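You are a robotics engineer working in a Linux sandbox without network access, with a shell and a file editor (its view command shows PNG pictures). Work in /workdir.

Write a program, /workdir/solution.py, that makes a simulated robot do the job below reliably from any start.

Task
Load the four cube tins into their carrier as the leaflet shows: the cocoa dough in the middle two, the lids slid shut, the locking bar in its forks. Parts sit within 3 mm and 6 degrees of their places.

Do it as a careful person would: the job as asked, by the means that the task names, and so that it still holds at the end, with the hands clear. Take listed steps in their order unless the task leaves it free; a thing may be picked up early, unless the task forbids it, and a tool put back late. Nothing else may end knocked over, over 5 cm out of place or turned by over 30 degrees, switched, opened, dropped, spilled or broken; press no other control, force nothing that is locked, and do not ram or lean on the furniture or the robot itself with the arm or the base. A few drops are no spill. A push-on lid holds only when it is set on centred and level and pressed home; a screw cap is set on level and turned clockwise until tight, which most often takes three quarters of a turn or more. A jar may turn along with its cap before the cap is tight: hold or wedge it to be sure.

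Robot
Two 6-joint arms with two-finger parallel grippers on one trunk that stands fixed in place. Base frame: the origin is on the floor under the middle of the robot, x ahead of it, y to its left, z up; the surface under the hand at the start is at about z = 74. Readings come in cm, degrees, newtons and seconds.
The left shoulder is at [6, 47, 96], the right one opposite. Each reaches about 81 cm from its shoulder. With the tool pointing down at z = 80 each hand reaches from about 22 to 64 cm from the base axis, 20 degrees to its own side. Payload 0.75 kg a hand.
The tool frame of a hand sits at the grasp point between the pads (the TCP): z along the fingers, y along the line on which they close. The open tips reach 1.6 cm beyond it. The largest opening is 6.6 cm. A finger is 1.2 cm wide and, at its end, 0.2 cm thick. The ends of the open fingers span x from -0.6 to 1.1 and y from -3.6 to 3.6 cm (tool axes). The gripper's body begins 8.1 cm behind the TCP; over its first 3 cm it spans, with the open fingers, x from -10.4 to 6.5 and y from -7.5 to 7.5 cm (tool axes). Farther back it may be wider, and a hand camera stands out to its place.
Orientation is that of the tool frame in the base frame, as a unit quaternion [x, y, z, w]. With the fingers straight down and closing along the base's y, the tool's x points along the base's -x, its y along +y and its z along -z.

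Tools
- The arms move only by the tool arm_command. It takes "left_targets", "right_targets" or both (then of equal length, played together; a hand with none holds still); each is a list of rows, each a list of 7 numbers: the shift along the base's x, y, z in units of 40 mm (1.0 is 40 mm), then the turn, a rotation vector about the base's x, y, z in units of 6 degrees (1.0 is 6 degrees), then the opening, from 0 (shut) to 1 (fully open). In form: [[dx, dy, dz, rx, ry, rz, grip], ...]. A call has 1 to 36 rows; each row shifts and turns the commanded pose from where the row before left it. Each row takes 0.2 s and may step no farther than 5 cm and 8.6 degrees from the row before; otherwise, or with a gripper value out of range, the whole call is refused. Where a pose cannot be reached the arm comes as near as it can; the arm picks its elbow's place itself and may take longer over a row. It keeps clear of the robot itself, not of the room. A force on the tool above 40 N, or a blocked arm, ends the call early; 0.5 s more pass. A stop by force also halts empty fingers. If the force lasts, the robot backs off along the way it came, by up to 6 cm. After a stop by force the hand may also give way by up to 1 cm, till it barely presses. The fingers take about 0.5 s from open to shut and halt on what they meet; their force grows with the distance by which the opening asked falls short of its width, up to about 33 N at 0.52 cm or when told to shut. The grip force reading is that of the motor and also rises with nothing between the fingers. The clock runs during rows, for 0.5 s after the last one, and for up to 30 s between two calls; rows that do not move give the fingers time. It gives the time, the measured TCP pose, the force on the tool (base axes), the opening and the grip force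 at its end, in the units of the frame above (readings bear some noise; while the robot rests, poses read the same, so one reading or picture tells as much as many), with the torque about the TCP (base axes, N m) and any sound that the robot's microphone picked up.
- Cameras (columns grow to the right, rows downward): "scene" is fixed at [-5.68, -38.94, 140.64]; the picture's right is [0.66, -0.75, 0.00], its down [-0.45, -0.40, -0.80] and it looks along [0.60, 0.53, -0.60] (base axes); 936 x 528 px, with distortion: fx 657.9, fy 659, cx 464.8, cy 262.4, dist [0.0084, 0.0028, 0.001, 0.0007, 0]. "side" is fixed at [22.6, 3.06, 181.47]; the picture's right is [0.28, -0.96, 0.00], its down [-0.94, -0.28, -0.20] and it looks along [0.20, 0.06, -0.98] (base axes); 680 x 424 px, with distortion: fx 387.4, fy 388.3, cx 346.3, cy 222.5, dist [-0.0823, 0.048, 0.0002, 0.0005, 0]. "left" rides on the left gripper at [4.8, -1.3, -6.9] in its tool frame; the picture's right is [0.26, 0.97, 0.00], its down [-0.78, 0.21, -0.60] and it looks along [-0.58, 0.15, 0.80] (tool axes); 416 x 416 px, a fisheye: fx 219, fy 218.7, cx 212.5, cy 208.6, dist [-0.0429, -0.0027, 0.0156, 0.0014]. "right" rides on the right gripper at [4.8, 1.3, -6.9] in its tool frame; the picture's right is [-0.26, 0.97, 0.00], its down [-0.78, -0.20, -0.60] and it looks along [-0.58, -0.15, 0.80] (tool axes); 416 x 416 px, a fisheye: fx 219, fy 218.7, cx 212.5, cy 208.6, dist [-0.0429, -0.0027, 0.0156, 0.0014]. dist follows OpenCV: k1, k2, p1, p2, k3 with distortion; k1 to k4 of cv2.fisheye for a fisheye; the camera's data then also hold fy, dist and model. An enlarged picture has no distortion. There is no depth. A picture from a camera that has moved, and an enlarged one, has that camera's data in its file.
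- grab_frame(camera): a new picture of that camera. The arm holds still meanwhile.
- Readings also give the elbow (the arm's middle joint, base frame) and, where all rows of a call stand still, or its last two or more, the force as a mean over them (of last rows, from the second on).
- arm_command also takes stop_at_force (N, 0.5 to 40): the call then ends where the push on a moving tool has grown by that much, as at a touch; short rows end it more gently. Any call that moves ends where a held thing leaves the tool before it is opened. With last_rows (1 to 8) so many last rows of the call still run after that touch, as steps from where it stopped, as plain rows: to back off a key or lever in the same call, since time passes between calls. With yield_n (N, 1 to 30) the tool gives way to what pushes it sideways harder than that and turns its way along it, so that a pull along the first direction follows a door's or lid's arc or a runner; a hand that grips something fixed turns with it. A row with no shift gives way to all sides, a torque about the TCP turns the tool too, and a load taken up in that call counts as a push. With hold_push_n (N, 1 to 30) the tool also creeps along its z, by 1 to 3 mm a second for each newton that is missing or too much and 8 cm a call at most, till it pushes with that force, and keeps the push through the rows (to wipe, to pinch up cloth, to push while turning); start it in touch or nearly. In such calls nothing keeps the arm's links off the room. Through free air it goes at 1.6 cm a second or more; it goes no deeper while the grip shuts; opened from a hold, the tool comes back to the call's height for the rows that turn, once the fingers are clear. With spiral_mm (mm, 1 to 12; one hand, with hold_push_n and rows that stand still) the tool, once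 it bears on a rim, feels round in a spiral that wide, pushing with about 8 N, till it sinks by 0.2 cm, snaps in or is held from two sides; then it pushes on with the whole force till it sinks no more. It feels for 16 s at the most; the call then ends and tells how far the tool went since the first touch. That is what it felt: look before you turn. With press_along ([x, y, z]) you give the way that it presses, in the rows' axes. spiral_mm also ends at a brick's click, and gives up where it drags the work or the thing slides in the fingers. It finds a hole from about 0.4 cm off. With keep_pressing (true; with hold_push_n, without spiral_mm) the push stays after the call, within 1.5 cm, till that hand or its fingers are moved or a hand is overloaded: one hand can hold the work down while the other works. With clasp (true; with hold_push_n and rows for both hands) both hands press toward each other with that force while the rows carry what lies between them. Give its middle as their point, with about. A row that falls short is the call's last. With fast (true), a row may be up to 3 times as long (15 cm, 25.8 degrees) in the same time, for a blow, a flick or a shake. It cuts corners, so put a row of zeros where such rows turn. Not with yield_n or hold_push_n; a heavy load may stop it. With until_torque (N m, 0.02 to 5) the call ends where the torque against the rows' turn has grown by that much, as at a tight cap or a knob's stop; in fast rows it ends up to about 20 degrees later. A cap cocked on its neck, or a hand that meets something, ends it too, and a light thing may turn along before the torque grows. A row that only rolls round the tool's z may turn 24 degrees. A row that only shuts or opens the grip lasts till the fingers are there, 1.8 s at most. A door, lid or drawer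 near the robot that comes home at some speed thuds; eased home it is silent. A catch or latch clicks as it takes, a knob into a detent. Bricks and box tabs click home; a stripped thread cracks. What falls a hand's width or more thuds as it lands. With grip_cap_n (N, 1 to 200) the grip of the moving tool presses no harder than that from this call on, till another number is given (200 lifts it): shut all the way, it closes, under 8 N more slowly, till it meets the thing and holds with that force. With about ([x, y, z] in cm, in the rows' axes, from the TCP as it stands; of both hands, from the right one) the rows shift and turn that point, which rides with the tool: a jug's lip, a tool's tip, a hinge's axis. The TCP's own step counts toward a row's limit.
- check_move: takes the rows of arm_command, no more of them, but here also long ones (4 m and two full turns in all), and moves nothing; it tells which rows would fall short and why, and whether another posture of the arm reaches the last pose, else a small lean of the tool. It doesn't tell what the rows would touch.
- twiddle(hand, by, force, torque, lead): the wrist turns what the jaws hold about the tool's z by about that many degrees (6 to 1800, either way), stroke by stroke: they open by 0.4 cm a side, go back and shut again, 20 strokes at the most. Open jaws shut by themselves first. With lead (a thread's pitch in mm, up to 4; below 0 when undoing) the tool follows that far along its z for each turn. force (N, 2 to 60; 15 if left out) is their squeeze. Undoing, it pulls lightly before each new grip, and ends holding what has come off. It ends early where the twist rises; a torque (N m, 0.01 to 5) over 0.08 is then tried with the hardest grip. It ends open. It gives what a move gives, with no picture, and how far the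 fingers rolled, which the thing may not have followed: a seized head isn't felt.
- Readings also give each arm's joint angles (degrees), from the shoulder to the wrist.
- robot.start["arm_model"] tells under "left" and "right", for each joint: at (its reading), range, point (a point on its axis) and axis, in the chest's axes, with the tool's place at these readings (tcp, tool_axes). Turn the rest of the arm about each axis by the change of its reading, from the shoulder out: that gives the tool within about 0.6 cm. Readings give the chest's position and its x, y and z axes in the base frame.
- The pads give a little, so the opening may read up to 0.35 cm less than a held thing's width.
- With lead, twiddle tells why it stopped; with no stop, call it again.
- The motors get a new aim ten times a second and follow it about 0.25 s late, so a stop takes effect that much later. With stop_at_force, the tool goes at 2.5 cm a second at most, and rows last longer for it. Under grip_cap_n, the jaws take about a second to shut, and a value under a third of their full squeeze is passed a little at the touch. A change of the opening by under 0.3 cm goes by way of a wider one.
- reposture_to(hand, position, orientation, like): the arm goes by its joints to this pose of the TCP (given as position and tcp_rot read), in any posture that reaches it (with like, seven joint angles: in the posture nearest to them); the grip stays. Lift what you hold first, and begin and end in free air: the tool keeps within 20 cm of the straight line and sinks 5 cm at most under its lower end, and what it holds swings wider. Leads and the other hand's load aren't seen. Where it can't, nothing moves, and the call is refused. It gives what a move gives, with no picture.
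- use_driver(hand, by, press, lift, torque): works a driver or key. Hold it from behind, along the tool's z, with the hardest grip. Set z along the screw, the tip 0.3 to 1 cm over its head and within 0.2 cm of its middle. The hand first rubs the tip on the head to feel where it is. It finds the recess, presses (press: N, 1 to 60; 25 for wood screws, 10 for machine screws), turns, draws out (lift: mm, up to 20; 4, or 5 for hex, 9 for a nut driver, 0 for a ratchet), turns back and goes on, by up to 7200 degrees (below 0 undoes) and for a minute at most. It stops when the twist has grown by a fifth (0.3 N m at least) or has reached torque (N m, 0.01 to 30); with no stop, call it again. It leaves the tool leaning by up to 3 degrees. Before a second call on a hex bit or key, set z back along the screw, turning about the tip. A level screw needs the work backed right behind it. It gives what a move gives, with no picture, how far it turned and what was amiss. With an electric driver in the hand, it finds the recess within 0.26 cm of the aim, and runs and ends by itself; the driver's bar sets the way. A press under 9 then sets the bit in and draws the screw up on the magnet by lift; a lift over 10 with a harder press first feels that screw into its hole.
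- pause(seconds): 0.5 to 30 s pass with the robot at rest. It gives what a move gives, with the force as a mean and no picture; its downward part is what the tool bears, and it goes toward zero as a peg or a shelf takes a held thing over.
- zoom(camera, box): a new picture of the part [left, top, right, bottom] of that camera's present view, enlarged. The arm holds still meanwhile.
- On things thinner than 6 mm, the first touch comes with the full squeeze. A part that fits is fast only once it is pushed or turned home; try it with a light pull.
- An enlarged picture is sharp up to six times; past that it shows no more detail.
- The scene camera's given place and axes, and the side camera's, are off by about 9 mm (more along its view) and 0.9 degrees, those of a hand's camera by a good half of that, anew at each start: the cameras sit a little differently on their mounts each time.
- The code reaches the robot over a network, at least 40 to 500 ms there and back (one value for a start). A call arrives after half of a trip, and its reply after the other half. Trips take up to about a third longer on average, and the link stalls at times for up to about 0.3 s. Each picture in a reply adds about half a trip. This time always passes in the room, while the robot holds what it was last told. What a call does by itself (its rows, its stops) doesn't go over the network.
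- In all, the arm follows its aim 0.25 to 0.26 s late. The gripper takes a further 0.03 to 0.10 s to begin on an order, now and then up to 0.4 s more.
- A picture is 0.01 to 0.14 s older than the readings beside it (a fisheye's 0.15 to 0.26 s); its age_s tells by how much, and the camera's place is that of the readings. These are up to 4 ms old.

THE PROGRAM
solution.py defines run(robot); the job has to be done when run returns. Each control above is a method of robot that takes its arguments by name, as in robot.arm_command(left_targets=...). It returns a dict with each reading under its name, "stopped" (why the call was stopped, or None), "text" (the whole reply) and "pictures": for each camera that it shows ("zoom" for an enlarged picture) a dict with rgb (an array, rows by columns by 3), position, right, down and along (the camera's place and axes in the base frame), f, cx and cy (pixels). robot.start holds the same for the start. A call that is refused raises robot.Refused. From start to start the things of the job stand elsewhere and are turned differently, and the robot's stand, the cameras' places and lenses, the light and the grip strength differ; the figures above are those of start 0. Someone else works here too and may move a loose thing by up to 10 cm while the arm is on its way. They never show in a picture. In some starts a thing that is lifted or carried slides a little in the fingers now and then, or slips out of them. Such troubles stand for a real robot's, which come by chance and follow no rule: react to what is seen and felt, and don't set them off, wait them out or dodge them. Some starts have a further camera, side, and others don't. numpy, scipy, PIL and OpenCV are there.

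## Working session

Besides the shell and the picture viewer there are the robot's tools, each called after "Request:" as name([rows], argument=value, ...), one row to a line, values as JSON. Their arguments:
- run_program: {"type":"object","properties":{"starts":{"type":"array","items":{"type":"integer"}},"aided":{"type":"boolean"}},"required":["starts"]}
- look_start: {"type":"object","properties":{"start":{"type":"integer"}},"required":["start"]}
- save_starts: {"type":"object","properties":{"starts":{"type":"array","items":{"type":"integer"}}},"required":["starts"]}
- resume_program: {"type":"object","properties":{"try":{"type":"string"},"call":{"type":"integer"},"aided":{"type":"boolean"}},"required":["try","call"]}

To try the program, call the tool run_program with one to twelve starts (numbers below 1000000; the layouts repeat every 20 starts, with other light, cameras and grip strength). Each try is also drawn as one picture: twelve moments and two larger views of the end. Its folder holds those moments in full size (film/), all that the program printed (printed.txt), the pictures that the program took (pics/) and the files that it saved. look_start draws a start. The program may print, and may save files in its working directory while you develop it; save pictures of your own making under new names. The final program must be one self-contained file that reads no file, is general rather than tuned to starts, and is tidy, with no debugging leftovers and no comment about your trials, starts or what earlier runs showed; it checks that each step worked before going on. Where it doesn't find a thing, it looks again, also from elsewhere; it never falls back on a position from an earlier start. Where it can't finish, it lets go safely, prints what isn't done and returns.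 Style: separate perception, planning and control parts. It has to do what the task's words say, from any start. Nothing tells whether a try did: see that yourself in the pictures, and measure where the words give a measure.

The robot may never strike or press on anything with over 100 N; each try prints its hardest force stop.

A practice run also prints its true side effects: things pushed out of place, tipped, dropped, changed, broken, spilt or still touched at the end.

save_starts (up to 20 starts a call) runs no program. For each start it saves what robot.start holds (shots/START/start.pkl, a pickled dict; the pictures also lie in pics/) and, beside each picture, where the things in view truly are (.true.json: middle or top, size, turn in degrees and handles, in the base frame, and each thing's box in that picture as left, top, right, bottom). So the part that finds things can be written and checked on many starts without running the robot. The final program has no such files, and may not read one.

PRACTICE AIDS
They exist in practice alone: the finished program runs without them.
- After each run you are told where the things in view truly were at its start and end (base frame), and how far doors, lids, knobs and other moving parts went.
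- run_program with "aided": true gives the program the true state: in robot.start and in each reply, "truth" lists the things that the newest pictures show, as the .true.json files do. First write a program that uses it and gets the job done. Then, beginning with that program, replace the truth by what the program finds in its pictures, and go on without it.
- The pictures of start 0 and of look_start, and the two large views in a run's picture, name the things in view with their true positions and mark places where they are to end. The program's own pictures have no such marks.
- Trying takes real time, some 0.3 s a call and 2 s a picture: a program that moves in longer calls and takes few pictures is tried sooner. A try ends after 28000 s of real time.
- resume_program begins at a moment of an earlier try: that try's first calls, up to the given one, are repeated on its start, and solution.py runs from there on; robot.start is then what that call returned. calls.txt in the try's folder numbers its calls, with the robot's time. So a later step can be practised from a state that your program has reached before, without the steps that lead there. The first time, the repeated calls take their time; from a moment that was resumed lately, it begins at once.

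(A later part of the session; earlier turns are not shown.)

```bash
cd /workdir && cat src/b2_parts.py src/b3_sight.py
```

```text
# ----------------------------------------------------------------------------
# The parts. Each frame has its origin under the part's middle, z up, and x the
# way that the lids slide.
# ----------------------------------------------------------------------------

TABLE_Z = 74.0
FULL_WIDTH = 6.6
TIP = np.array([0.44, 0, 1.6])
PINCH = np.array([0.2, 0, 0.9])
TRAY_FLOOR = 0.4
CARRIER_FLOOR = 0.36
POCKET_TOP = 1.86
POCKETS = [pose([0.5, 7.6 * k, CARRIER_FLOOR]) for k in (-1.5, -0.5, 0.5, 1.5)]
FORK_TOP = 6.4
BAR_SEAT = pose([-3.13, 0, 4.3])
BAR_HALF = 16.8
BAR_HEIGHT = 1.7
TIN_HEIGHT = 5.4
TIN_FLOOR = 0.12
RIM_HALF = 2.95
ROLL_RADIUS = 1.85
ROLL_HEIGHT = 4.0
ROLL_SEAT = pose([0, 0, 0.3])
LID_HALF = 3.17
LID_SKIRT = 0.62
LID_TOP = 0.82
TAB_HALF = 1.4
TAB_X = 0.13 - LID_HALF
TAB_TOP = 2.72
LID_SHUT = pose([0, 0, TIN_HEIGHT - LID_SKIRT])


def carrier_solids():
    floor, seat, slot = CARRIER_FLOOR, BAR_SEAT[2, 3], BAR_SEAT[0, 3]
    solids = [box([-4.3, 4.3], [-17.2, 17.2], [0, floor])]
    for pocket in POCKETS:
        solids += square_ring([(3.03, floor), (2.98, POCKET_TOP), (2.84, 1.55), (2.82, floor)], pocket[:2, 3])
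    prongs = [[[slot + side * x, y, z] for y in (15.62, 17.2)
               for x, z in ((1.17, seat), (1.17, FORK_TOP), (0.62, FORK_TOP), (0.36, 6.0), (0.36, seat))]
              for side in (1, -1)]
    return solids + mirrored(box([-4.3, -1.96], [15.62, 17.2], [floor, seat]),
                             box([-4.3, -1.96], [16.92, 17.2], [seat, FORK_TOP]), *prongs)


def tin_solids():
    wall = [[x, side * y, z] for x, y in ((2.6, 2.6), (2.7, 2.6)) for side in (1, -1) for z in (TIN_FLOOR, TIN_HEIGHT)]
    rim = [[x, side * y, z] for x, y in ((2.6, 2.6), (2.75, 2.75), (RIM_HALF, 2.55)) for side in (1, -1)
           for z in (TIN_HEIGHT - 0.3, TIN_HEIGHT)]
    sides = [np.array(solid) @ rot_z(90 * k).T for k in range(4) for solid in (wall, rim)]
    floor = np.vstack([box([-2.7, 2.7], [-2.6, 2.6], [0.03, TIN_FLOOR]), box([-2.6, 2.6], [-2.7, 2.7], [0.03, TIN_FLOOR])])
    return sides + [floor]


def lid_solids():
    back = -LID_HALF
    plate = [[x, y, z] for y in (-3.3, 3.3) for x, z in
             ((back, LID_TOP), (LID_HALF, LID_TOP), (LID_HALF - 0.4, LID_SKIRT), (back, LID_SKIRT))]
    tab = [[x, side * y, z] for x in (back, back + 0.26) for side in (1, -1) for y, z in
           ((TAB_HALF, LID_TOP), (TAB_HALF, TAB_TOP - 0.42), (TAB_HALF - 0.42, TAB_TOP))]
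    stop = box([back, back + 0.24], [-2.72, 2.72], [0, LID_SKIRT])
    return [np.array(plate), np.array(tab), stop] + mirrored(box([back, LID_HALF - 0.62], [3.06, 3.3], [0, LID_SKIRT]))


def roll_solids():
    around = np.radians(np.arange(0, 360, 18))
    profile = (1.68, 0), (1.83, 0.7), (1.83, 3.1), (1.77, 3.7), (1.57, ROLL_HEIGHT)
    return [np.array([[r * np.cos(a), r * np.sin(a), z] for a in around for r, z in profile])]


def finger_solid(side, depth):
    """A finger's wedge in the tool frame, shut, from its tip back to depth behind the grasp point."""
    tip = np.array([[-0.04, 0, 1.6], [0.92, 0, 1.6], [0.92, 0.22, 1.6], [-0.04, 0.22, 1.6]])
    root = np.array([[-1.33, 0.35, -2], [1.97, 0.39, -2], [1.65, 1.77, -2], [-1.4, 0.9, -2]])
    return np.vstack([tip, tip + (root - tip) * (depth + 1.6) / 3.6]) * [1, side, 1]


def knuckle_solid(side):
    around = np.radians(np.arange(0, 360, 45))
    return np.array([[x, side * (1.94 + 0.92 * np.cos(a)), 0.92 * np.sin(a) - 5.18] for a in around for x in (-0.2, 2.72)])


class Kind:
    """A sort of part.

    Seen from above it is told by its outline at the given level, which repeats after period degrees, and by its
    tint (1 yellower than the table, -1 redder). turns are the yaws that its outline cannot tell apart.
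    """

    def __init__(self, name, shape, level, tint, period, turns=(0,), rests=(0.0,)):
        self.name, self.shape, self.level, self.tint = name, shape, level, tint
        self.period, self.turns, self.rests = period, turns, rests
        flat = (np.abs(shape.middles[:, 2] - level) < 0.01) & (np.abs(shape.halves[:, 2]) < 0.01)
        shares = np.linspace(-0.8, 0.8, 5)[:, None]
        self.outline = (shape.middles[flat, None, :2] + shares * shape.halves[flat, None, :2]).reshape(-1, 2)
        self.bearings = np.repeat(np.arctan2(shape.halves[flat, 1], shape.halves[flat, 0]), len(shares))
        self.radius = np.linalg.norm(self.outline, axis=1).max()


CARRIER = Kind("carrier", Shape(carrier_solids(), 1.3), POCKET_TOP, 0, 180, (0, 180))
TIN = Kind("tin", Shape(tin_solids()), TIN_HEIGHT, 1, 90)
LID = Kind("lid", Shape(lid_solids()), LID_TOP, 1, 90, (0, 90, -90, 180))
PLAIN = Kind("plain roll", Shape(roll_solids(), 0.6, rounded=True), ROLL_HEIGHT, 1, 1, rests=(TRAY_FLOOR, 0.0))
COCOA = Kind("cocoa roll", PLAIN.shape, ROLL_HEIGHT, -1, 1, rests=(TRAY_FLOOR, 0.0))
BAR = Kind("bar", Shape([box([-0.3, 0.3], [-BAR_HALF, BAR_HALF], [0, BAR_HEIGHT])], 0.9,
                        lambda middles: np.where(np.abs(middles[:, 1]) > BAR_HALF - 0.1, 5.0, 1.0)), BAR_HEIGHT, 0, 180)
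FINGERS = {side: Shape([finger_solid(side, 5.5), knuckle_solid(side)], 5.0) for side in (1, -1)}


class Part:
    """A part on the table, or riding on another one."""

    def __init__(self, kind, frame):
        self.kind, self.base, self.local = kind, None, frame

    @property
    def frame(self):
        return self.local if self.base is None else self.base.frame @ self.local

    @property
    def root(self):
        return self if self.base is None else self.base.root

    def put(self, frame, base=None):
        self.base, self.local = base, frame if base is None else inverse(base.frame) @ frame


# ----------------------------------------------------------------------------
# Finding parts in a picture
# ----------------------------------------------------------------------------

Fix = namedtuple("Fix", "kind frame error support shown")
SURE = 0.55


def camera_mount(view, reading, width):
    """The hand camera's true pose in the tool frame, from the outlines of the fingers."""
    tips = Shape([finger_solid(side, 2.0) + [0, side * width / 2, 0] for side in (1, -1)], 0.4,
                 lambda middles: middles[:, 2] > -1.2, rounded=True)
    shadow = copy.copy(view)
    dark = np.clip(view.rgb.max(2, keepdims=True), 45, 70).repeat(3, 2).astype(np.float32)
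    shadow.tones = np.log(cv2.GaussianBlur(dark, (0, 0), 0.7))
    spread = [0.3, 0.3, 0.5, 0.4, 0.4, 0.4]

    def place(values):
        return nudge(values) @ inverse(view.frame) @ reading

    rough = [fit(tips, [(shadow, place, ())], spread, 40, [0, 0, depth, 0, 0, 0], 2.0)[0] for depth in (-0.8, 0, 0.8)]
    values, support = max((fit(tips, [(view, place, ())], spread, 4, start) for start in rough), key=lambda r: r[1])
    return inverse(place(values)), support


class Sight:
    """A hand camera's picture, with the hand's reading, the reading's likely error, and what blocks the view."""

    CELL = 0.15

    def __init__(self, view, mount, reading, error, blinds):
        self.view, self.mount, self.reading, self.error = view, mount, reading, error
        self.screens = [(shape, inverse(mount) @ frame) for shape, frame in blinds]

    def camera(self, error=None):
        return offset(self.reading, self.error if error is None else error) @ self.mount

    def tie(self, fix, frame):
        """Correct the hand's pose so that a part that was found comes to lie at the frame."""
        self.error = difference(frame @ inverse(fix.frame) @ offset(self.reading, fix.error), self.reading)

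    def locate(self, kind, guess, spread=(0.5, 3.0), lean=0.7, others=(), wide=True):
        """Fit a part that stands near the guess; the hand's height and lean are corrected along with it."""
        def state(values):
            return (offset(guess, np.array([values[0], values[1], 0, 0, 0, values[2]])),
                    self.error + [0, 0, values[3], values[4], values[5], 0])

        def place(values):
            frame, error = state(values)
            return inverse(self.camera(error)) @ frame

        spreads = [spread[0], spread[0], spread[1] if kind.period > 1 else 0.01, 0.3, lean, lean]
        looks = [(self.view, place, self.screens + self.nearby(others))]
        values, support = search(kind.shape, looks, spreads) if wide else fit(kind.shape, looks, spreads, 6)
        return Fix(kind, *state(values), support * self.tint_match(kind, place(values), looks[0][2]),
                   self.share_shown(kind, place(values), looks[0][2]))

    def grasped(self, kind, hold, others=()):
        """Where a part lies in the tool frame, the support for that, and whether it has slid from the given hold."""
        def place(values):
            return inverse(self.mount) @ pose(PINCH) @ nudge(values) @ pose(-PINCH) @ hold

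        looks = [(self.view, place, self.screens[:2] + self.nearby(others))]
        still = fit(kind.shape, looks, [0.15, 0.1, 0.15, 0.7, 1.0, 0.7], 6)
        slid = max((fit(kind.shape, looks, [0.5, 0.15, 0.5, 2, 25, 2], 14, [0, 0, 0.2, 0, swing, 0])
                    for swing in range(-30, 31, 10)), key=lambda result: result[1])
        values, support = slid if slid[1] > still[1] + 0.09 else still
        return self.mount @ place(values), support * self.tint_match(kind, place(values), looks[0][2]), values is slid[0]

    def share_shown(self, kind, in_camera, screens):
        points = apply(in_camera, kind.shape.middles[kind.shape.visible(inverse(in_camera)[:3, 3])[0]])
        return (self.view.shows(self.view.project(points)) & ~screened(points, screens)).mean()

    def uncovered(self, screens):
        """A mask of the picture without the outlines of the posed shapes."""
        clear = np.ones((self.view.height, self.view.width), np.float32)
        for shape, frame in screens:
            for solid in shape.solids:
                cv2.fillConvexPoly(clear, cv2.convexHull(self.view.project(apply(frame, solid)).astype(np.int32)), 0)
        return cv2.erode(clear, np.ones((5, 5)))

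    def bareness(self, points, parts):
        """For a grid of points on the table: 3 wood, 2 something else, 1 behind one of the parts, 0 not shown."""
        pixels = self.view.project(apply(inverse(self.camera()), points))
        shown = self.view.shows(pixels) & (self.view.sample(self.uncovered(self.screens), pixels) > 0.5)
        tones = self.view.sample(self.view.tones, pixels)
        shown &= (tones.max(2) > np.log(115)) & (pixels[..., 1] < 0.6 * self.view.height)
        red = tones[..., 0] - tones[..., 1]
        wood = (red > np.percentile(red[shown], 60) - 0.07) & (np.abs(self.view.sample(self.view.yellow, pixels)) < 0.12)
        behind = self.view.sample(cv2.erode(self.uncovered(self.nearby(parts)), np.ones((7, 7))), pixels) < 0.5
        return shown * np.where(behind, 1, 2 + wood)

    def nearby(self, parts):
        return [(part.kind.shape, inverse(self.camera()) @ part.frame) for part in parts]

    def tint_match(self, kind, in_camera, screens):
        """1 where the picture has the part's tint, falling to 0 where it has another."""
        corners = kind.shape.middles
        points = apply(in_camera, 0.7 * corners + 0.3 * corners.mean(0))
        pixels = self.view.project(points)
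        shown = self.view.shows(pixels) & ~screened(points, screens)
        if not kind.tint or not shown.any():
            return 1.0
        yellow = self.view.sample(self.view.yellow, pixels[None, shown])[0]
        glare = self.view.sample(self.view.rgb, pixels[None, shown])[0, :, 1] > 240
        return float(np.clip(2 * ((kind.tint * yellow > 0.09) | (glare & (kind.tint * yellow > 0))).mean(), 0, 1))

    def find(self, kind, centre, radius, yaw=0.0, swing=180.0, most=5, lean=0.7, others=()):
        """The parts of a kind that stand within the radius of a point, the surest first."""
        fixes = []
        for guess in self._spots(kind, centre, radius, yaw, min(swing, kind.period / 2), most, others):
            turns = [turn for turn in kind.turns if abs(wrap(yaw_of(guess) + turn - yaw)) <= swing + 1]
            fixes.append(max((self.locate(kind, guess @ pose(rotation=rot_z(turn)), (0.5 + lean / 3, 3.0), lean, others, lean > 1)
                              for turn in turns), key=lambda fix: fix.support))
        return sorted(fixes, key=lambda fix: -fix.support)

    def _plan_view(self, kind, centre, cells, others):
        """The picture as from above at the level of the kind's outline: edge bearings, what shows, and tint."""
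        steps = self.CELL * np.arange(-cells, cells + 1)
        grid = np.stack(np.meshgrid(steps, steps, [kind.level], indexing="ij"), -1)[:, :, 0] + centre
        pixels = self.view.project(apply(inverse(self.camera()), grid))
        taller = [part for part in others if part.frame[2, 3] + part.kind.level > centre[2] + kind.level]
        shown = self.view.shows(pixels) * self.view.sample(self.uncovered(self.screens + self.nearby(taller)), pixels)
        dx, dy = np.gradient(self.view.sample(self.view.tones, pixels), axis=(0, 1))
        power = (dx * dx + dy * dy).sum(2) + EDGE_CONTRAST ** 2
        tinted = np.clip(kind.tint * self.view.sample(self.view.yellow, pixels) / 0.08 - 1, -1, 1)
        layers = np.dstack([(dy * dy - dx * dx).sum(2) / power, -2 * (dx * dy).sum(2) / power, np.ones_like(power), tinted])
        return cv2.GaussianBlur((layers * shown[..., None]).astype(np.float32), (0, 0), 1.0)

    def _spots(self, kind, centre, radius, yaw, swing, most, others):
        """Poses at which the plan view looks like the kind's outline."""
        reach, size = int(radius / self.CELL), int(kind.radius / self.CELL) + 2
        plan = self._plan_view(kind, centre, reach + size, others)
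        count = int(np.radians(swing) * kind.radius / 0.45 + 0.9)
        yaws = yaw + swing * np.arange(-count, count + 1) / max(count, 1)
        scores = []
        for angle in yaws:
            cells = np.rint(kind.outline @ rot_z(angle)[:2, :2].T / self.CELL).astype(np.int32) + size
            doubled = 2 * (kind.bearings + np.radians(angle))
            stencil = np.zeros((2 * size + 1, 2 * size + 1, 4), np.float32)
            marks = np.stack([np.cos(doubled), np.sin(doubled), np.full(len(cells), -0.2), np.zeros(len(cells))], 1)
            np.add.at(stencil, tuple(cells.T), marks / len(cells))
            inside = cv2.fillConvexPoly(np.zeros(stencil.shape[:2], np.float32), cv2.convexHull(cells[:, ::-1].copy()), 1)
            stencil[..., 3] = 0.15 * abs(kind.tint) * inside / inside.sum()
            scores.append(cv2.matchTemplate(plan, stencil, cv2.TM_CCORR))
        score, turn = np.max(scores, 0), yaws[np.argmax(scores, 0)]
        peaks = np.argwhere((score == ndimage.maximum_filter(score, 21)) & (score > (0.25 if kind.tint else 0.05)))
        peaks = sorted(map(tuple, peaks), key=lambda cell: -score[cell])[:most]
        return [pose(centre + self.CELL * np.array([i - reach, j - reach, 0]), rot_z(turn[i, j])) for i, j in peaks]


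def gauge(part, spread, sights, others):
    """Fit a part to pictures whose cameras' places are known; gives its pose and the support for it."""
    looks = [(sight.view, lambda values, sight=sight: inverse(sight.camera()) @ part.frame @ nudge(values),
              sight.screens + sight.nearby(others)) for sight in sights]
    values, support = search(part.kind.shape, looks, spread)
    return part.frame @ nudge(values), support * sights[0].tint_match(part.kind, looks[0][1](values), looks[0][2])
```

```bash
cd /workdir && cat src/b4_survey.py src/c_plan.py
```

```text
# ----------------------------------------------------------------------------
# The whole table, from several pictures
# ----------------------------------------------------------------------------

STOCK = {TIN: 4, PLAIN: 2, COCOA: 2, LID: 4, BAR: 1}
TABLE_CELL = 0.5
TABLE_GRID = np.stack(np.meshgrid(np.arange(24, 80, TABLE_CELL), np.arange(-32, 76, TABLE_CELL), [TABLE_Z],
                                  indexing="ij"), -1)[:, :, 0]


class World:
    """What is known of the table: the carrier, the parts in it, the loose parts, and where the wood is bare."""

    def __init__(self):
        self.carrier = None
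        self.loaded, self.loose = [], []
        self.room = None

    def parts(self, *but):
        return [part for part in [self.carrier, *self.loaded, *self.loose] if part not in but]

    def assembly(self):
        """The carrier with the tins and lids in it, as one thing to look for."""
        shape = CARRIER.shape
        for part in self.loaded:
            if part.kind in (TIN, LID):
                shape = shape.joined(part.kind.shape, inverse(self.carrier.frame) @ part.frame)
        level = POCKET_TOP if len(self.loaded) < 3 else POCKETS[0][2, 3] + TIN_HEIGHT
        return Kind(CARRIER.name, shape, level, 0, 180, (0, 180))

    def around(self, part, *but):
        """The parts that may hide some of this one, save those that ride on it."""
        return [other for other in self.parts(part, *but) if other.root is not part
                and apart(other.frame, part.frame)[0] < other.kind.radius + part.kind.radius + 5]

    def fit_in(self, part, base, local):
        part.base, part.local = base, local
        self.loose.remove(part)
        self.loaded.append(part)

    def missing(self):
        known = [part.kind for part in self.loaded + self.loose]
        return [kind for kind, count in STOCK.items() if known.count(kind) < count]

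    def spot_carrier(self, sights):
        """The pictures of one hand that show the carrier, each with its fix. The hand's lean need not be known."""
        assembly = self.assembly()
        fixes = [sight.locate(assembly, self.carrier.frame, (1.5, 3.0), 1.5) for sight in sights if self.carrier]
        if not any(fix.support > 1.15 * SURE and fix.shown > 0.7 for fix in fixes):
            for sight in sights:
                fixes += sight.find(assembly, self.carrier.frame[:3, 3] if self.carrier else below(sight), 22, 0, 30, 3, 3.0)
        best = max(fixes, key=lambda fix: fix.support * (3 + fix.shown), default=None)
        if best is None or best.support < SURE:
            return []
        seen = []
        for sight in sights:
            sight.error = best.error
            fix = max([sight.locate(assembly, best.frame, (1.5, 2.0), 1.1),
                       *sight.find(assembly, best.frame[:3, 3], 3.5, yaw_of(best.frame), 3, 1, 1.1)], key=lambda fix: fix.support)
            if fix.support > 0.88 * best.support and fix.shown > 0.3:
                seen.append((sight, fix))
        return seen

    def anchor(self, sights):
        """Place the carrier so that the hand's path as seen from it matches the path as read."""
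        seen = self.spot_carrier(sights)
        while len(seen) > 1:
            read = np.array([sight.reading[:2, 3] for sight, _ in seen]) @ [1, 1j]
            local = np.array([(inverse(fix.frame) @ sight.reading)[:2, 3] for sight, fix in seen]) @ [1, 1j]
            turn = np.angle(np.vdot(local - local.mean(), read - read.mean()))
            origins = read - local * np.exp(1j * turn)
            misses = np.abs(origins - origins.mean())
            if misses.max() < 0.9:
                self.carrier = self.carrier or Part(CARRIER, None)
                self.carrier.put(pose([origins.mean().real, origins.mean().imag, TABLE_Z], rot_z(np.degrees(turn))))
                return self.align(sights, seen)
            del seen[misses.argmax()]
        return None

    def align(self, sights, seen):
        """Correct each picture's hand by the carrier in it; gives the hand's usual error."""
        for sight, fix in seen:
            sight.tie(fix, self.carrier.frame)
        usual = np.mean([sight.error for sight, _ in seen], 0)
        for sight in set(sights) - set(dict(seen)):
            sight.error = usual
        return usual

    def take_stock(self, sights):
        """Find the loose parts. Tall ones come first, since what they cover cannot be another part."""
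        self.loose = []
        for kind in self.missing():
            rivals = []
            for sight in sights:
                rivals += sight.find(kind, below(sight) + [0, 0, kind.rests[0]], 20, 0, 35 if kind is BAR else 180,
                                     STOCK[kind] + 1, 0.3, self.parts())
            if kind is BAR:
                self.map_room(sights)
                rivals = [self.cross_check(fix, sights) for fix in rivals if fix.support > 0.8 * SURE and self.stands_free(fix)]
            for fix in sorted(rivals, key=lambda fix: -fix.support * (0.5 + fix.shown)):
                alone = all(apart(fix.frame, part.frame)[0] > 3 for part in self.loose + self.loaded)
                if fix.support > SURE and fix.shown > 0.6 and alone and kind in self.missing():
                    self.loose.append(Part(kind, fix.frame))
        self.map_room(sights)

    def map_room(self, sights):
        bare = np.max([sight.bareness(TABLE_GRID, self.parts()) for sight in sights], 0) % 2 == 1
        self.room = TABLE_CELL * ndimage.distance_transform_edt(np.pad(ndimage.median_filter(bare, 5)[1:-1, 1:-1], 1))

    def room_at(self, points):
        """How far the points are from anything on the table that is not a part of the job."""
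        return ndimage.map_coordinates(self.room, ((points - TABLE_GRID[0, 0])[:, :2] / TABLE_CELL).T, order=1)

    def stands_free(self, fix):
        points = apply(fix.frame, fix.kind.shape.middles)
        return np.median(self.room_at(points)) > 0.9 and np.median(ground(points, self.parts(), 0.4)) <= TABLE_Z

    def cross_check(self, fix, sights):
        """Fit a part anew to all the pictures that show most of it."""
        def frame_of(values):
            return fix.frame @ pose([values[0], values[1], 0], rot_z(values[2]))

        looks = [(sight.view, lambda values, sight=sight: inverse(sight.camera()) @ frame_of(values),
                  sight.screens + sight.nearby(self.parts())) for sight in sights]
        shares = [sight.share_shown(fix.kind, look[1](np.zeros(3)), look[2]) for sight, look in zip(sights, looks)]
        looks = [look for look, share in zip(looks, shares) if share >= 0.7 * max(shares)]
        values, support = search(fix.kind.shape, looks, [0.3, 1.5, 1.0], rivals=2)
        return fix._replace(frame=frame_of(values), support=support, shown=max(shares))


def below(sight):
    """The middle of the stretch of table that a survey picture shows."""
    return np.r_[sight.reading[:2, 3] + [3, 0], TABLE_Z]


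# ============================================================================
# Planning: clearances, grasps and free places
# ============================================================================

Grasp = namedtuple("Grasp", "tool opening width depth tipping", defaults=[np.eye(4)])
ROLL_RELEASE = 2 * ROLL_RADIUS + 0.3
TIN_RELEASE = 2 * RIM_HALF + 0.5


def ground(points, parts, margin):
    """The height of the tallest thing under each point or within the margin of it."""
    height = np.full(len(points), TABLE_Z)
    for part in parts:
        low, high = part.kind.shape.bounds.transpose(1, 0, 2)
        local = apply(inverse(part.frame), points)[:, None, :2]
        over = ((local > low[:, :2] - margin) & (local < high[:, :2] + margin)).all(2)
        height = np.maximum(height, (over * (high[:, 2] + part.frame[2, 3])).max(1))
    return height


def headroom(points, parts, margin):
    return (points[:, 2] - ground(points, parts, margin)).min()


def lattice(xs, ys, zs, step=1.5):
    return box(*(np.linspace(low, high, int(abs(high - low) / step) + 2) for low, high in (xs, ys, zs)))


def finger_points(width):
    rings = [finger_solid(1, depth)[4:] for depth in (-1.6, -1.3, -1.0, -0.7, -0.4, 0, 0.5, 1, 2, 3, 4, 5.5)]
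    return np.vstack(mirrored(np.vstack(rings) + [0, width / 2, 0]))


def hand_points(width):
    """Points on the hand in the tool frame: fingers, their slides, the rail, the camera and the block opposite."""
    slides = mirrored(lattice([-1.8, 1.8], [width / 2 + 1, width / 2 + 4.2], [-8, -6.5]))
    return np.vstack([finger_points(width), *slides, lattice([-2.4, 2.4], [-7.5, 7.5], [-11.5, -8.8]),
                      lattice([3.6, 6.5], [-2.6, 2.6], [-9, -6.6]), lattice([-12, -5], [-3, 3], [-15, -9.5], 3)])


def tool_at(tip, rotation):
    return pose(tip - rotation @ TIP, rotation)


def slope(angle):
    return np.tan(np.radians(angle))


def tin_grasp(side, tilt):
    """Across the rim, from outside; slanting fingers take it higher up, so as to pass over the forks."""
    depth = np.interp(tilt, [25, 45], [1.5, 0.95])
    tool = tool_at([-0.3, 0, TIN_HEIGHT - depth], tool_rotation(0, tilt))
    return Grasp(pose(rotation=rot_z(side)) @ tool, FULL_WIDTH, 2 * RIM_HALF, depth + 0.5)


def roll_grasp(heading, tilt):
    """By the top only, since the fingers have little room in a tin."""
    tool = tool_at([0.2 * slope(tilt), 0, ROLL_HEIGHT - 0.95], tool_rotation(0, tilt))
    return Grasp(pose(rotation=rot_z(heading)) @ tool, 5.2, 2 * ROLL_RADIUS, 1.4)


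def lid_grasp(side, tilt):
    """By the tab: by its two edges from behind (side 0), or by its faces from a side."""
    height = LID_TOP + 0.3 + 0.48 * np.sin(np.radians(abs(tilt)))
    tool = tool_at([0.1 + 0.6 * slope(tilt), 0, height], tool_rotation(0, tilt))
    frame = pose([TAB_X, 0, 0], rot_z(side)) @ tool
    return Grasp(frame, 5.0, 2 * TAB_HALF, 1.7) if side == 0 else Grasp(frame, 3.2, 0.26, 1.7)


def bar_grasp(side, tilt, lean=0.0):
    """By the middle of its faces. Leaning fingers reach farther; the bar then tips to lie flat in them."""
    opening = 2.6 - 0.03 * abs(lean)
    rotation = rot_y(-lean) @ tool_rotation(side, tilt)
    lowest = apply(tool_at(np.zeros(3), rotation), finger_points(opening))[:, 2].min()
    tip = np.array([0.35 * slope(lean), 0, (0.15 if lean else 0.65) - lowest])
    return Grasp(tool_at(tip, rotation), opening, 0.6, 1.6, pose(tip, rot_y(-lean)) @ pose([0, 0, -tip[2]]))


def can_grasp(arm, frame, grasp, others):
    tool = frame @ grasp.tool
    return arm.reaches(tool) and headroom(apply(tool, hand_points(grasp.opening)), others, 0.15) > 0.1


def choose_tin(arm, world, pocket):
    """The tin and the grasp with the least tilt that also reaches the pocket; near tins first."""
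    tins = sorted((part for part in world.loose if part.kind is TIN), key=lambda tin: tin.frame[0, 3])
    for turned, tilt, tin, side in itertools.product((45, 100), range(15, 61, 3), tins, (0, 90, -90, 180)):
        if (abs(wrap(yaw_of(tin.frame) + side)) <= turned and arm.reaches(pocket @ tin_grasp(0, tilt).tool)
                and can_grasp(arm, tin.frame, tin_grasp(side, tilt), world.parts(tin))):
            tin.put(tin.frame @ pose(rotation=rot_z(side)))
            return tin, tin_grasp(0, tilt)
    raise Setback("no tin can be brought to its pocket")


def clear_of(tool, width, *parts):
    """The tool pose, raised as far as fingers of that width need to stay off the parts."""
    return raised(tool, max(0.0, 0.15 - headroom(apply(tool, finger_points(width)), parts, 0.1)))


def choose_roll(arm, world, kind, tin):
    """The roll and grasp, and the heading at the tin that lets it be lowered farthest."""
    seat = tin.frame @ ROLL_SEAT
    options = [(clear_of(tool, ROLL_RELEASE, tin)[2, 3] - tool[2, 3] + 0.004 * tilt + 0.002 * abs(heading), heading, tilt)
               for heading in range(-60, 1, 15) for tilt in range(6, 55, 3)
               for tool in [seat @ roll_grasp(heading, tilt).tool] if arm.reaches(tool)]
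    rolls = sorted((part for part in world.loose if part.kind is kind), key=lambda roll: -roll.frame[1, 3])
    for (_, heading, tilt), roll, turn in itertools.product(sorted(options), rolls, (-20, -45, 0, -70)):
        frame = pose(roll.frame[:3, 3], rot_z(turn - heading))
        if can_grasp(arm, frame, roll_grasp(heading, tilt), world.parts(roll)):
            roll.put(frame)
            return roll, roll_grasp(heading, tilt)
    raise Setback(f"no {kind.name} can be brought to its tin")


def sliding_grasps(arm, tin):
    """The grasps with which a lid can be slid home on the tin, the least tilted first."""
    grasps = [lid_grasp(0, tilt) for tilt in range(15, 49, 3)]
    return [grasp for grasp in grasps if arm.reaches(tin.frame @ pose([0.4, 0, 0]) @ LID_SHUT @ grasp.tool)]


def choose_lid(arm, world, tin):
    """A lid that the arm can slide onto the tin as it lies, and the grasp; None if there is none."""
    for grasp, lid in itertools.product(sliding_grasps(arm, tin), world.loose):
        if lid.kind is LID and can_grasp(arm, lid.frame, grasp, world.parts(lid)):
            return lid, grasp
    return None


def is_free(world, part, frame, gap):
    points = apply(frame, part.kind.shape.middles[::3])
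    return world.room_at(points).min() > gap and ground(points, world.parts(part), gap).max() <= TABLE_Z


def choose_relay(giver, taker, world, tin):
    """A lid, the giver's grasp, and a free place to which it can bring the lid for the taker."""
    lids = sorted((part for part in world.loose if part.kind is LID),
                  key=lambda lid: np.linalg.norm(lid.frame[:3, 3] - taker.kinematics.shoulder))
    places = [pose([x, y, TABLE_Z], rot_z(yaw)) for x in range(32, 56, 2) for y in range(-14, 14, 2)
              for yaw in (-15, -30, -45)]
    for taking, lid in itertools.product(sliding_grasps(taker, tin), lids):
        others = world.parts(lid)
        free = [place for place in places if taker.reaches(place @ taking.tool, 3.0) and is_free(world, lid, place, 1.5)]
        free.sort(key=lambda place: np.dot(apart(place, lid.frame), [1, 0.05]))
        for tilt, side in itertools.product(range(10, 51, 5), (90, 0, -90)):
            grasp = lid_grasp(side, tilt)
            if can_grasp(giver, lid.frame, grasp, others):
                for place in free:
                    if can_grasp(giver, place, grasp, others) and can_grasp(taker, place, taking, others):
                        return lid, grasp, place
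    raise Setback("no lid can be handed over")


def choose_bar_grasp(arm, world, bar):
    """The most upright grasp of the bar as it stands: its tilt and lean."""
    for lean, tilt in itertools.product(range(0, 43, 2), range(15, 46, 5)):
        if can_grasp(arm, bar.frame, bar_grasp(-90, tilt, lean), world.parts(bar)):
            return tilt, lean
    raise Setback("the bar is out of reach")


def choose_bar_place(arm, world, bar, tilt):
    """A free place where the bar can wait, clear of the lids' way and of the carrier once that is full."""
    grasp = bar_grasp(-90, tilt)
    lids = [Part(LID, world.carrier.frame @ pocket @ LID_SHUT) for pocket in POCKETS]
    places = [pose([x, y, TABLE_Z], rot_z(yaw)) for x in range(34, 62) for y in range(22, 70) for yaw in range(-10, 101, 5)]
    places.sort(key=lambda place: np.linalg.norm(place[:2, 3] - bar.frame[:2, 3]) + 0.2 * abs(yaw_of(place)))
    for place in places:
        if (is_free(world, bar, place, 1.8) and arm.reaches(place @ grasp.tool, 3.0)
                and headroom(apply(place @ grasp.tool, hand_points(grasp.opening)), world.parts(bar) + lids, 0.8) > 0.1):
            return place
    raise Setback("there is no room to set the bar down")
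```

```bash
cd /workdir && cat src/d1_arm.py src/d2_hand.py src/e_job.py
```

```text
# ============================================================================
# Control: one arm, steered through its joints' friction
# ============================================================================

class Setback(Exception):
    """A step did not work out; it may be tried again."""


class Arm:
    """Moves a hand to true poses.

    reading is the pose that the motors report, tool the true one as far as the camera has shown it.
    A joint rests anywhere within a band round its aim, so each aim is led by half of that band.
    """

    BAND = np.array([0.2, 1.6, 0.9, 0.0, 0.0, 0.0])
    RUN_UP = np.array([0.6, 1.0, 0.8, 1.0, 1.0, 1.0])

    def __init__(self, robot, side):
        start = robot.start
        self.robot, self.side = robot, side
        self.kinematics = Kinematics(start["arm_model"][side], pose(start["chest position"], np.array(start["chest axes"]).T))
        self.error = np.zeros(6)
        self._read(start)
        self.command = self.reading.copy()
        self.opening = FULL_WIDTH
        self.lead = np.zeros(6)
        self.sag = np.zeros(6)

    def _read(self, reply):
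        key = self.side + "_"
        self.reading = pose(reply[key + "position"], Rotation.from_quat(reply[key + "tcp_rot"]).as_matrix())
        self.joints = self.kinematics.solve(self.reading, np.array(reply[key + "joint angles"])[self.kinematics.live])
        self.width = reply[key + "width"]

    @property
    def tool(self):
        return offset(self.reading, self.error)

    def reaches(self, goal, spare=1.5):
        """Whether the hand can come down on the pose with the elbow and the wrist both bent."""
        goal = offset(goal, -self.error)
        if min(self.kinematics.spare_reach(goal), self.kinematics.spare_reach(raised(goal, 9)) + 0.7) < spare:
            return False
        joints = self.kinematics.follow([raised(goal, height) for height in (0, 3, 6, 9)], np.zeros(6))
        return self.kinematics.at_ease(joints) and (joints[:, 4] * np.sign(joints[0, 4]) > [14, 14, 10, 6]).all()

    def route(self, start, end, count=25):
        """Poses from start to end: in a straight line, or by the joints where that would wind up the wrist."""
        shares = np.linspace(0, 1, count)
        line = [blend(start, end, share) for share in shares]
        joints = self.kinematics.follow([offset(frame, -self.error) for frame in line], self.joints)
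        if abs(joints[-1, 3]) < 100 and np.abs(joints[:, 3]).max() < 135 and np.abs(np.diff(joints[:, 3])).max() < 15:
            return line
        last = self.kinematics.solve(offset(end, -self.error))
        return [offset(self.kinematics.forward(joints[0] + share * (last - joints[0])), self.error) for share in shares]

    def _play(self, aims):
        """Send the aims as rows, and one more to come to rest."""
        rows, last = [], self.command
        for aim in aims + aims[-1:]:
            distance, angle = apart(aim, last)
            count = int(max(distance / 4.5, angle / 8)) + 1
            rows += [[*(difference(aim, last) / count / [4, 4, 4, 6, 6, 6]), self.opening / FULL_WIDTH]] * count
            last = aim
        for first in range(0, len(rows), 36):
            reply = self.robot.arm_command(**{self.side + "_targets": np.array(rows[first:first + 36]).tolist()})
            self._read(reply)
            if reply["stopped"]:
                self.command = offset(self.reading, -self.sag)
                self.lead[:] = 0
                raise Setback(f"the {self.side} arm was stopped: {reply['stopped']}")
        self.command = last

    def move(self, *goals, pace=2.5, free=True):
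        """Go in straight lines through the goals, pace cm a row. Only moves in free air teach the sag."""
        aims, last, joints, lead = [], self.reading, self.joints, self.lead
        for goal in goals:
            goal = offset(goal, -self.error)
            if self.kinematics.spare_reach(goal) < 0.15:
                raise Setback(f"the {self.side} arm is too short for a move")
            distance, angle = apart(goal, last)
            count = int(max(distance / pace, angle / min(7.0, 4 * pace))) + 1
            for step in range(1, count + 1):
                wanted = self.kinematics.solve(blend(last, goal, step / count), joints)
                lead = np.clip(lead + (wanted - joints) / 0.15, -1, 1)
                joints = wanted
                aims.append(offset(self.kinematics.forward(joints + lead * self.BAND / 2), -self.sag))
            last = goal
        self._play(aims)
        self.lead = lead
        distance, angle = apart(self.reading, last)
        if distance > 4 or angle > 8:
            raise Setback(f"the {self.side} hand did not get where it was sent")
        if free:
            self.sag = difference(self.kinematics.forward(self.joints + lead * self.BAND / 2), self.command)

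    def arrive(self, goal, way=(0, 0, -1)):
        """Reach the goal with a short run-up of every joint, so that each trails as it will on the way onward."""
        end = offset(goal, -self.error)
        joints = self.kinematics.solve(end, self.joints)
        back = self.kinematics.solve(shifted(end, -0.8 * unit(way)), joints) - joints
        back = np.sign(back + 0.03) * np.maximum(np.abs(back), self.RUN_UP)
        start = offset(self.kinematics.forward(joints + back), self.error)
        self.move(start, start, goal, pace=max(0.6, apart(self.tool, start)[0] / 8))

    def grip(self, opening):
        self.opening = float(np.clip(opening, 0, FULL_WIDTH))
        self._play([self.command])


class Hand(Arm):
    """An arm with its camera: looks, lines up by sight, picks and lets go.

    load is the part in the fingers and hold its pose in the tool frame. watcher is a hand that helps to see it.
    """

    watcher = None

    def __init__(self, robot, side, world):
        super().__init__(robot, side)
        self.world = world
        self.mount, self.mount_support = camera_mount(View(robot.start["pictures"][side]), self.reading, self.width)
        self.usual_error = np.zeros(6)
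        self.load = self.hold = self.steady_hold = self.picked_at = None
        self.held_width = 0.0

    def fingers(self):
        return [(FINGERS[side], pose([0, side * self.width / 2, 0])) for side in (1, -1)]

    def look(self):
        """Take a picture, and make sure of the load in it."""
        view = View(self.robot.grab_frame(camera=self.side)["pictures"][self.side])
        sight = Sight(view, self.mount, self.reading, self.error, self.fingers())
        if self.load:
            self.load.put(self.tool @ self.hold)
            self.hold, support, slid = sight.grasped(self.load.kind, self.steady_hold, self.world.around(self.load))
            if self.width < 0.6 * self.held_width or support < 0.3:
                part, self.load = self.load, None
                raise Setback(f"the {part.kind.name} slipped out of the fingers")
            if slid:
                self.steady_hold = self.hold
            sight.screens.append((self.load.kind.shape, inverse(self.mount) @ self.hold))
        sight.error = self.usual_error
        return sight

    def track(self, part):
        """Look at a part and correct where it and the hand are taken to be."""
        sight = self.look()
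        kind = self.world.assembly() if part is self.world.carrier else part.kind
        others = self.world.around(part, self.load)
        fix = sight.locate(kind, part.frame, others=others)
        if fix.support < 0.5:
            raise Setback(f"the {kind.name} is not where it was")
        part.root.put(fix.frame @ inverse(part.frame) @ part.root.frame)
        self.error = sight.error = fix.error
        if self.load and self.watcher:
            del sight.screens[-1]
            self.load.put(self.tool @ self.hold)
            frame, support = gauge(self.load, [0.15, 0.6, 0.3, 2, 1.5, 0.7], [self.watcher.watch(self), sight],
                                   self.world.parts(self.load))
            self.hold = self.steady_hold = inverse(self.tool) @ frame
        return sight

    def watch(self, other):
        """A picture of the other hand's work at the carrier, tied to where that hand takes the carrier to be."""
        sight, carrier = self.look(), self.world.carrier
        sight.screens += [(shape, inverse(sight.camera()) @ other.tool @ frame) for shape, frame in other.fingers()]
        fix = sight.locate(self.world.assembly(), carrier.frame, (0.8, 3.0), others=self.world.around(carrier))
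        if fix.support < 0.5:
            raise Setback(f"the {self.side} camera does not see the carrier")
        sight.tie(fix, carrier.frame)
        return sight

    def placing(self, frame):
        """The tool pose that brings the load to the frame; a load that has swung may be left leaning a little."""
        for lean in range(6):
            tool = frame @ pose(rotation=rotvec(-lean * self.hold[1, :3])) @ inverse(self.hold)
            if self.kinematics.spare_reach(raised(offset(tool, -self.error), 4)) > 0.7:
                return tool
        raise Setback(f"the {self.load.kind.name} has turned too far in the fingers")

    def travel(self, goal):
        """Go to the goal over everything that stands between."""
        body = hand_points(self.width)
        if self.load:
            body = np.vstack([body, apply(self.hold, self.load.kind.shape.middles)])
        parts, gap = self.world.parts(self.load), 1.6 if self.load else 3.5
        level = min(self.tool[2, 3], goal[2, 3])
        for _ in range(8):
            path = self.route(*(raised(end, max(0, level - end[2, 3])) for end in (self.tool, goal)))
            lack = gap - min(headroom(apply(frame, body), parts, 2.0) for frame in path)
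            if lack < 0.2:
                break
            level += lack + 0.3
        stride = 6 if np.dot(apart(path[0], path[-1]), [1, 0.3]) < 15 else 2
        self.move(*path[::stride], goal, pace=2.5 if self.load else 4.0)

    def line_up(self, part, aim, within, way=(0, 0, -1)):
        """Bring the tool to the pose that aim() works out anew after each look at the part."""
        self.travel(raised(aim(), 2.5))
        self.track(part)
        for attempt in range(7):
            self.arrive(aim() if attempt else raised(aim(), 0.3), way)
            self.track(part)
            miss = difference(self.tool, aim())
            if np.linalg.norm(miss * [1, 1, 0.3, 0.09, 0.06, 0.06]) < within * (1 + 0.2 * attempt):
                return
        raise Setback(f"the {self.side} hand does not line up with the {part.kind.name}")

    def lower(self, part, aim, height, within, depth):
        """Come down on aim() from a height. If that ends off, go up and come down again, allowing for the miss."""
        self.line_up(part, lambda: raised(aim(), height), 0.15)
        allowance = np.zeros(3)
        for attempt in range(6):
            self.move(shifted(aim(), allowance), pace=0.5, free=False)
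            self.track(part)
            miss = (self.tool - aim())[:3] @ self.hold[:, 3]
            if np.linalg.norm(miss[:2]) < within * (1 + 0.2 * attempt) and miss[2] < depth:
                return
            allowance -= np.clip(miss, -0.3, 0.3) * (0.8 if attempt == 0 else 0.5)
            self.move(raised(self.tool, height - miss[2]), pace=0.8)
            self.arrive(shifted(raised(aim(), height), allowance * [1, 1, 0]))
        raise Setback(f"the {self.load.kind.name} does not go down into its place")

    def pick(self, part, grasp):
        self.grip(grasp.opening)
        self.line_up(part, lambda: raised(part.frame @ grasp.tool, grasp.depth + 0.5), 0.16)
        self.move(part.frame @ grasp.tool, pace=0.6, free=False)
        self.track(part)
        self.grip(0)
        if not max(grasp.width - 0.6, 0.3 * grasp.width) < self.width < grasp.width + 0.3:
            raise Setback(f"the fingers did not close on the {part.kind.name}")
        hold = inverse(self.tool) @ part.frame
        hold[1, 3] -= apply(hold @ grasp.tool, TIP)[1]
        self.load, self.held_width, self.picked_at = part, self.width, part.frame
        self.hold = self.steady_hold = hold @ grasp.tipping
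        self.move(raised(self.tool, 2.0), pace=0.8)
        self.look()
        self.steady_hold = self.hold

    def let_go(self, frame, gap, away=(0, 0, 4.0)):
        """Open by the gap and withdraw; the load is expected to come to rest at the frame."""
        self.load.put(frame)
        self.load = None
        self.grip(self.width + gap)
        self.look()
        if gap < 0.6 and self.width < self.opening - 0.1:
            self.grip(self.opening - 0.35)
        self.move(raised(self.tool, 2.5), shifted(self.tool, away), pace=0.8)

    def set_down(self, place):
        part = self.load
        self.travel(raised(place @ inverse(self.hold), 2.5))
        self.look()
        self.arrive(raised(place @ inverse(self.hold), 1.2))
        self.move(raised(place @ inverse(self.hold), -0.1), pace=0.5, free=False)
        self.let_go(place, 2.0)
        self.track(part)


# ============================================================================
# The job
# ============================================================================

LOOKOUTS = {"left": [([39, 44, 97], 0, 5), ([56, 44, 97], 0, 10), ([58, 27, 94], -12, 18), ([56, 10, 94], -12, 27),
                     ([39, 16, 97], -12, 8)],
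            "right": [([55, -9, 96], 20, 20), ([39, -9, 97], 15, 8)]}
REST = {"left": pose([36, 42, 98], tool_rotation(0, 10)), "right": pose([36, -30, 100], tool_rotation(20, 10))}
WATCH = pose([-17, -13, 17], tool_rotation(25, 42))


class Job:
    def __init__(self, robot):
        self.world = World()
        self.left, self.right = (Hand(robot, side, self.world) for side in ("left", "right"))

    def tour(self, hand):
        sights = []
        for position, heading, tilt in LOOKOUTS[hand.side]:
            hand.arrive(pose(position, tool_rotation(heading, tilt)))
            sights.append(hand.look())
        hand.move(REST[hand.side], pace=4.0)
        return sights

    def survey(self):
        left, right = self.tour(self.left), self.tour(self.right)
        self.left.usual_error = self.left.error = self.world.anchor(left)
        self.right.usual_error = self.right.error = self.world.align(right, self.world.spot_carrier(right))
        self.world.take_stock(left + right)

    def tin_in(self, slot):
        return next(part for part in self.world.loaded if part.kind is TIN and apart(part.local, POCKETS[slot])[0] < 2)

    def confirm(self, part, base, local, spread, tolerance):
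        """Measure a part that has just been let go against its place, and count it as loaded if it sits there."""
        sights = [self.left.track(base if part.kind in (PLAIN, COCOA) else self.world.carrier)]
        part.put(base.frame @ local)
        if self.left.watcher:
            sights.append(self.left.watcher.watch(self.left))
        frame, support = gauge(part, spread, sights, self.world.around(part))
        miss = difference(inverse(part.frame) @ frame, np.eye(4))
        log("CONFIRM", part.kind.name, miss, support)
        self.world.fit_in(part, base, local)

    def load_tin(self, slot):
        hand, carrier = self.left, self.world.carrier
        tin, grasp = choose_tin(hand, self.world, carrier.frame @ POCKETS[slot])
        hand.pick(tin, grasp)
        hand.lower(carrier, lambda: clear_of(hand.placing(carrier.frame @ POCKETS[slot]), TIN_RELEASE, carrier),
                   POCKET_TOP + 0.3, 0.25, 0.45)
        hand.let_go(carrier.frame @ POCKETS[slot], 0.8)
        self.confirm(tin, carrier, POCKETS[slot], [0.4, 0.4, 0.6, 4, 4, 2], 0.3)

    def load_roll(self, slot):
        hand, tin = self.left, self.tin_in(slot)
        roll, grasp = choose_roll(hand, self.world, COCOA if slot in (1, 2) else PLAIN, tin)
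        hand.pick(roll, grasp)
        hand.lower(tin, lambda: clear_of(hand.placing(tin.frame @ ROLL_SEAT), ROLL_RELEASE, tin),
                   TIN_HEIGHT - 0.7, 0.1, 0.35)
        hand.let_go(tin.frame @ ROLL_SEAT, 0.55, (0.7, -0.7, 6.0))
        self.confirm(roll, tin, ROLL_SEAT, [0.3, 0.3, 0.03, 0.1, 0.1, 0.01], 0.25)

    def close_tin(self, slot):
        hand, tin, carrier = self.left, self.tin_in(slot), self.world.carrier
        if not choose_lid(hand, self.world, tin):
            self.relay_lid(tin)
        lid, grasp = choose_lid(hand, self.world, tin)
        hand.pick(lid, grasp)

        def slid(back, up=0.0):
            return hand.placing(tin.frame @ pose([-back, 0, up]) @ LID_SHUT)

        hand.line_up(carrier, lambda: slid(6.0, 0.8), 0.14, (1, 0, -1))
        for back, up in ((5.2, -0.05), (4.0, -0.05), (1.5, 0), (-0.25, 0)):
            hand.move(slid(back, up), pace=0.4, free=False)
            hand.track(carrier)
        hand.let_go(tin.frame @ LID_SHUT, 2.0)
        self.confirm(lid, tin, LID_SHUT, [0.6, 0.2, 0.3, 2, 3, 2], 0.3)

    def relay_lid(self, tin):
        hand = self.right
        lid, grasp, place = choose_relay(hand, self.left, self.world, tin)
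        self.left.travel(REST["left"])
        hand.pick(lid, grasp)
        hand.set_down(place)
        hand.travel(REST["right"])

    def fetch_bar(self, bar):
        hand = self.left
        tilt, lean = choose_bar_grasp(hand, self.world, bar)
        place = choose_bar_place(hand, self.world, bar, tilt)
        log("BAR", tilt, lean, place[:2, 3], yaw_of(place))
        hand.pick(bar, bar_grasp(-90, tilt, lean))
        hand.set_down(place)

    def lock(self, bar):
        hand, carrier = self.left, self.world.carrier
        hand.pick(bar, bar_grasp(-90, *choose_bar_grasp(hand, self.world, bar)))
        self.right.travel(carrier.frame @ WATCH)
        hand.watcher = self.right

        def held(x, y, z, dip):
            return hand.placing(carrier.frame @ BAR_SEAT @ pose([x, y, z], rot_x(dip)))

        hand.line_up(carrier, lambda: held(-0.6, 0.45, 4.9, 2), 0.4)
        hand.move(held(-0.6, 0.45, 3.4, 2), pace=0.5)
        hand.track(carrier)
        for x, y, z, dip in ((-0.05, 0.45, 3.1, 2), (0, 0.45, 2.0, 2), (0, -0.25, 2.0, 2), (0, -0.2, 0, 0)):
            hand.move(clear_of(held(x, y, z, dip), 1.4, *self.world.loaded), pace=0.3, free=False)
            hand.track(carrier)
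        hand.let_go(carrier.frame @ BAR_SEAT, 0.9)
        self.confirm(bar, carrier, BAR_SEAT, [0.3, 0.3, 0.8, 2.5, 3, 1], 0.3)

    def next_step(self):
        done = len(self.world.loaded)
        bar = next((part for part in self.world.loose if part.kind is BAR), None)
        if done == 0 and (inverse(self.world.carrier.frame) @ bar.frame)[0, 3] > 0:
            return self.fetch_bar, bar
        if done < 12:
            return (self.load_tin, self.load_roll, self.close_tin)[done // 4], done % 4
        return self.lock, bar

    def withdraw(self):
        for hand in (self.right, self.left):
            hand.watcher = None
            if hand.load:
                hand.set_down(hand.picked_at)
            elif hand.opening < hand.width:
                hand.grip(hand.width + 0.8)
            hand.move(raised(hand.tool, max(0, TABLE_Z + 14 - hand.tool[2, 3])), pace=1.5)
            hand.travel(REST[hand.side])
            hand.grip(FULL_WIDTH)

    def work(self):
        for _ in range(6):
            try:
                self.survey()
                while len(self.world.loaded) < 13:
                    step, argument = self.next_step()
                    step(argument)
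            except Setback as setback:
                log("SETBACK", setback)
            self.withdraw()
            if len(self.world.loaded) == 13:
                return


def run(robot):
    Job(robot).work()
```

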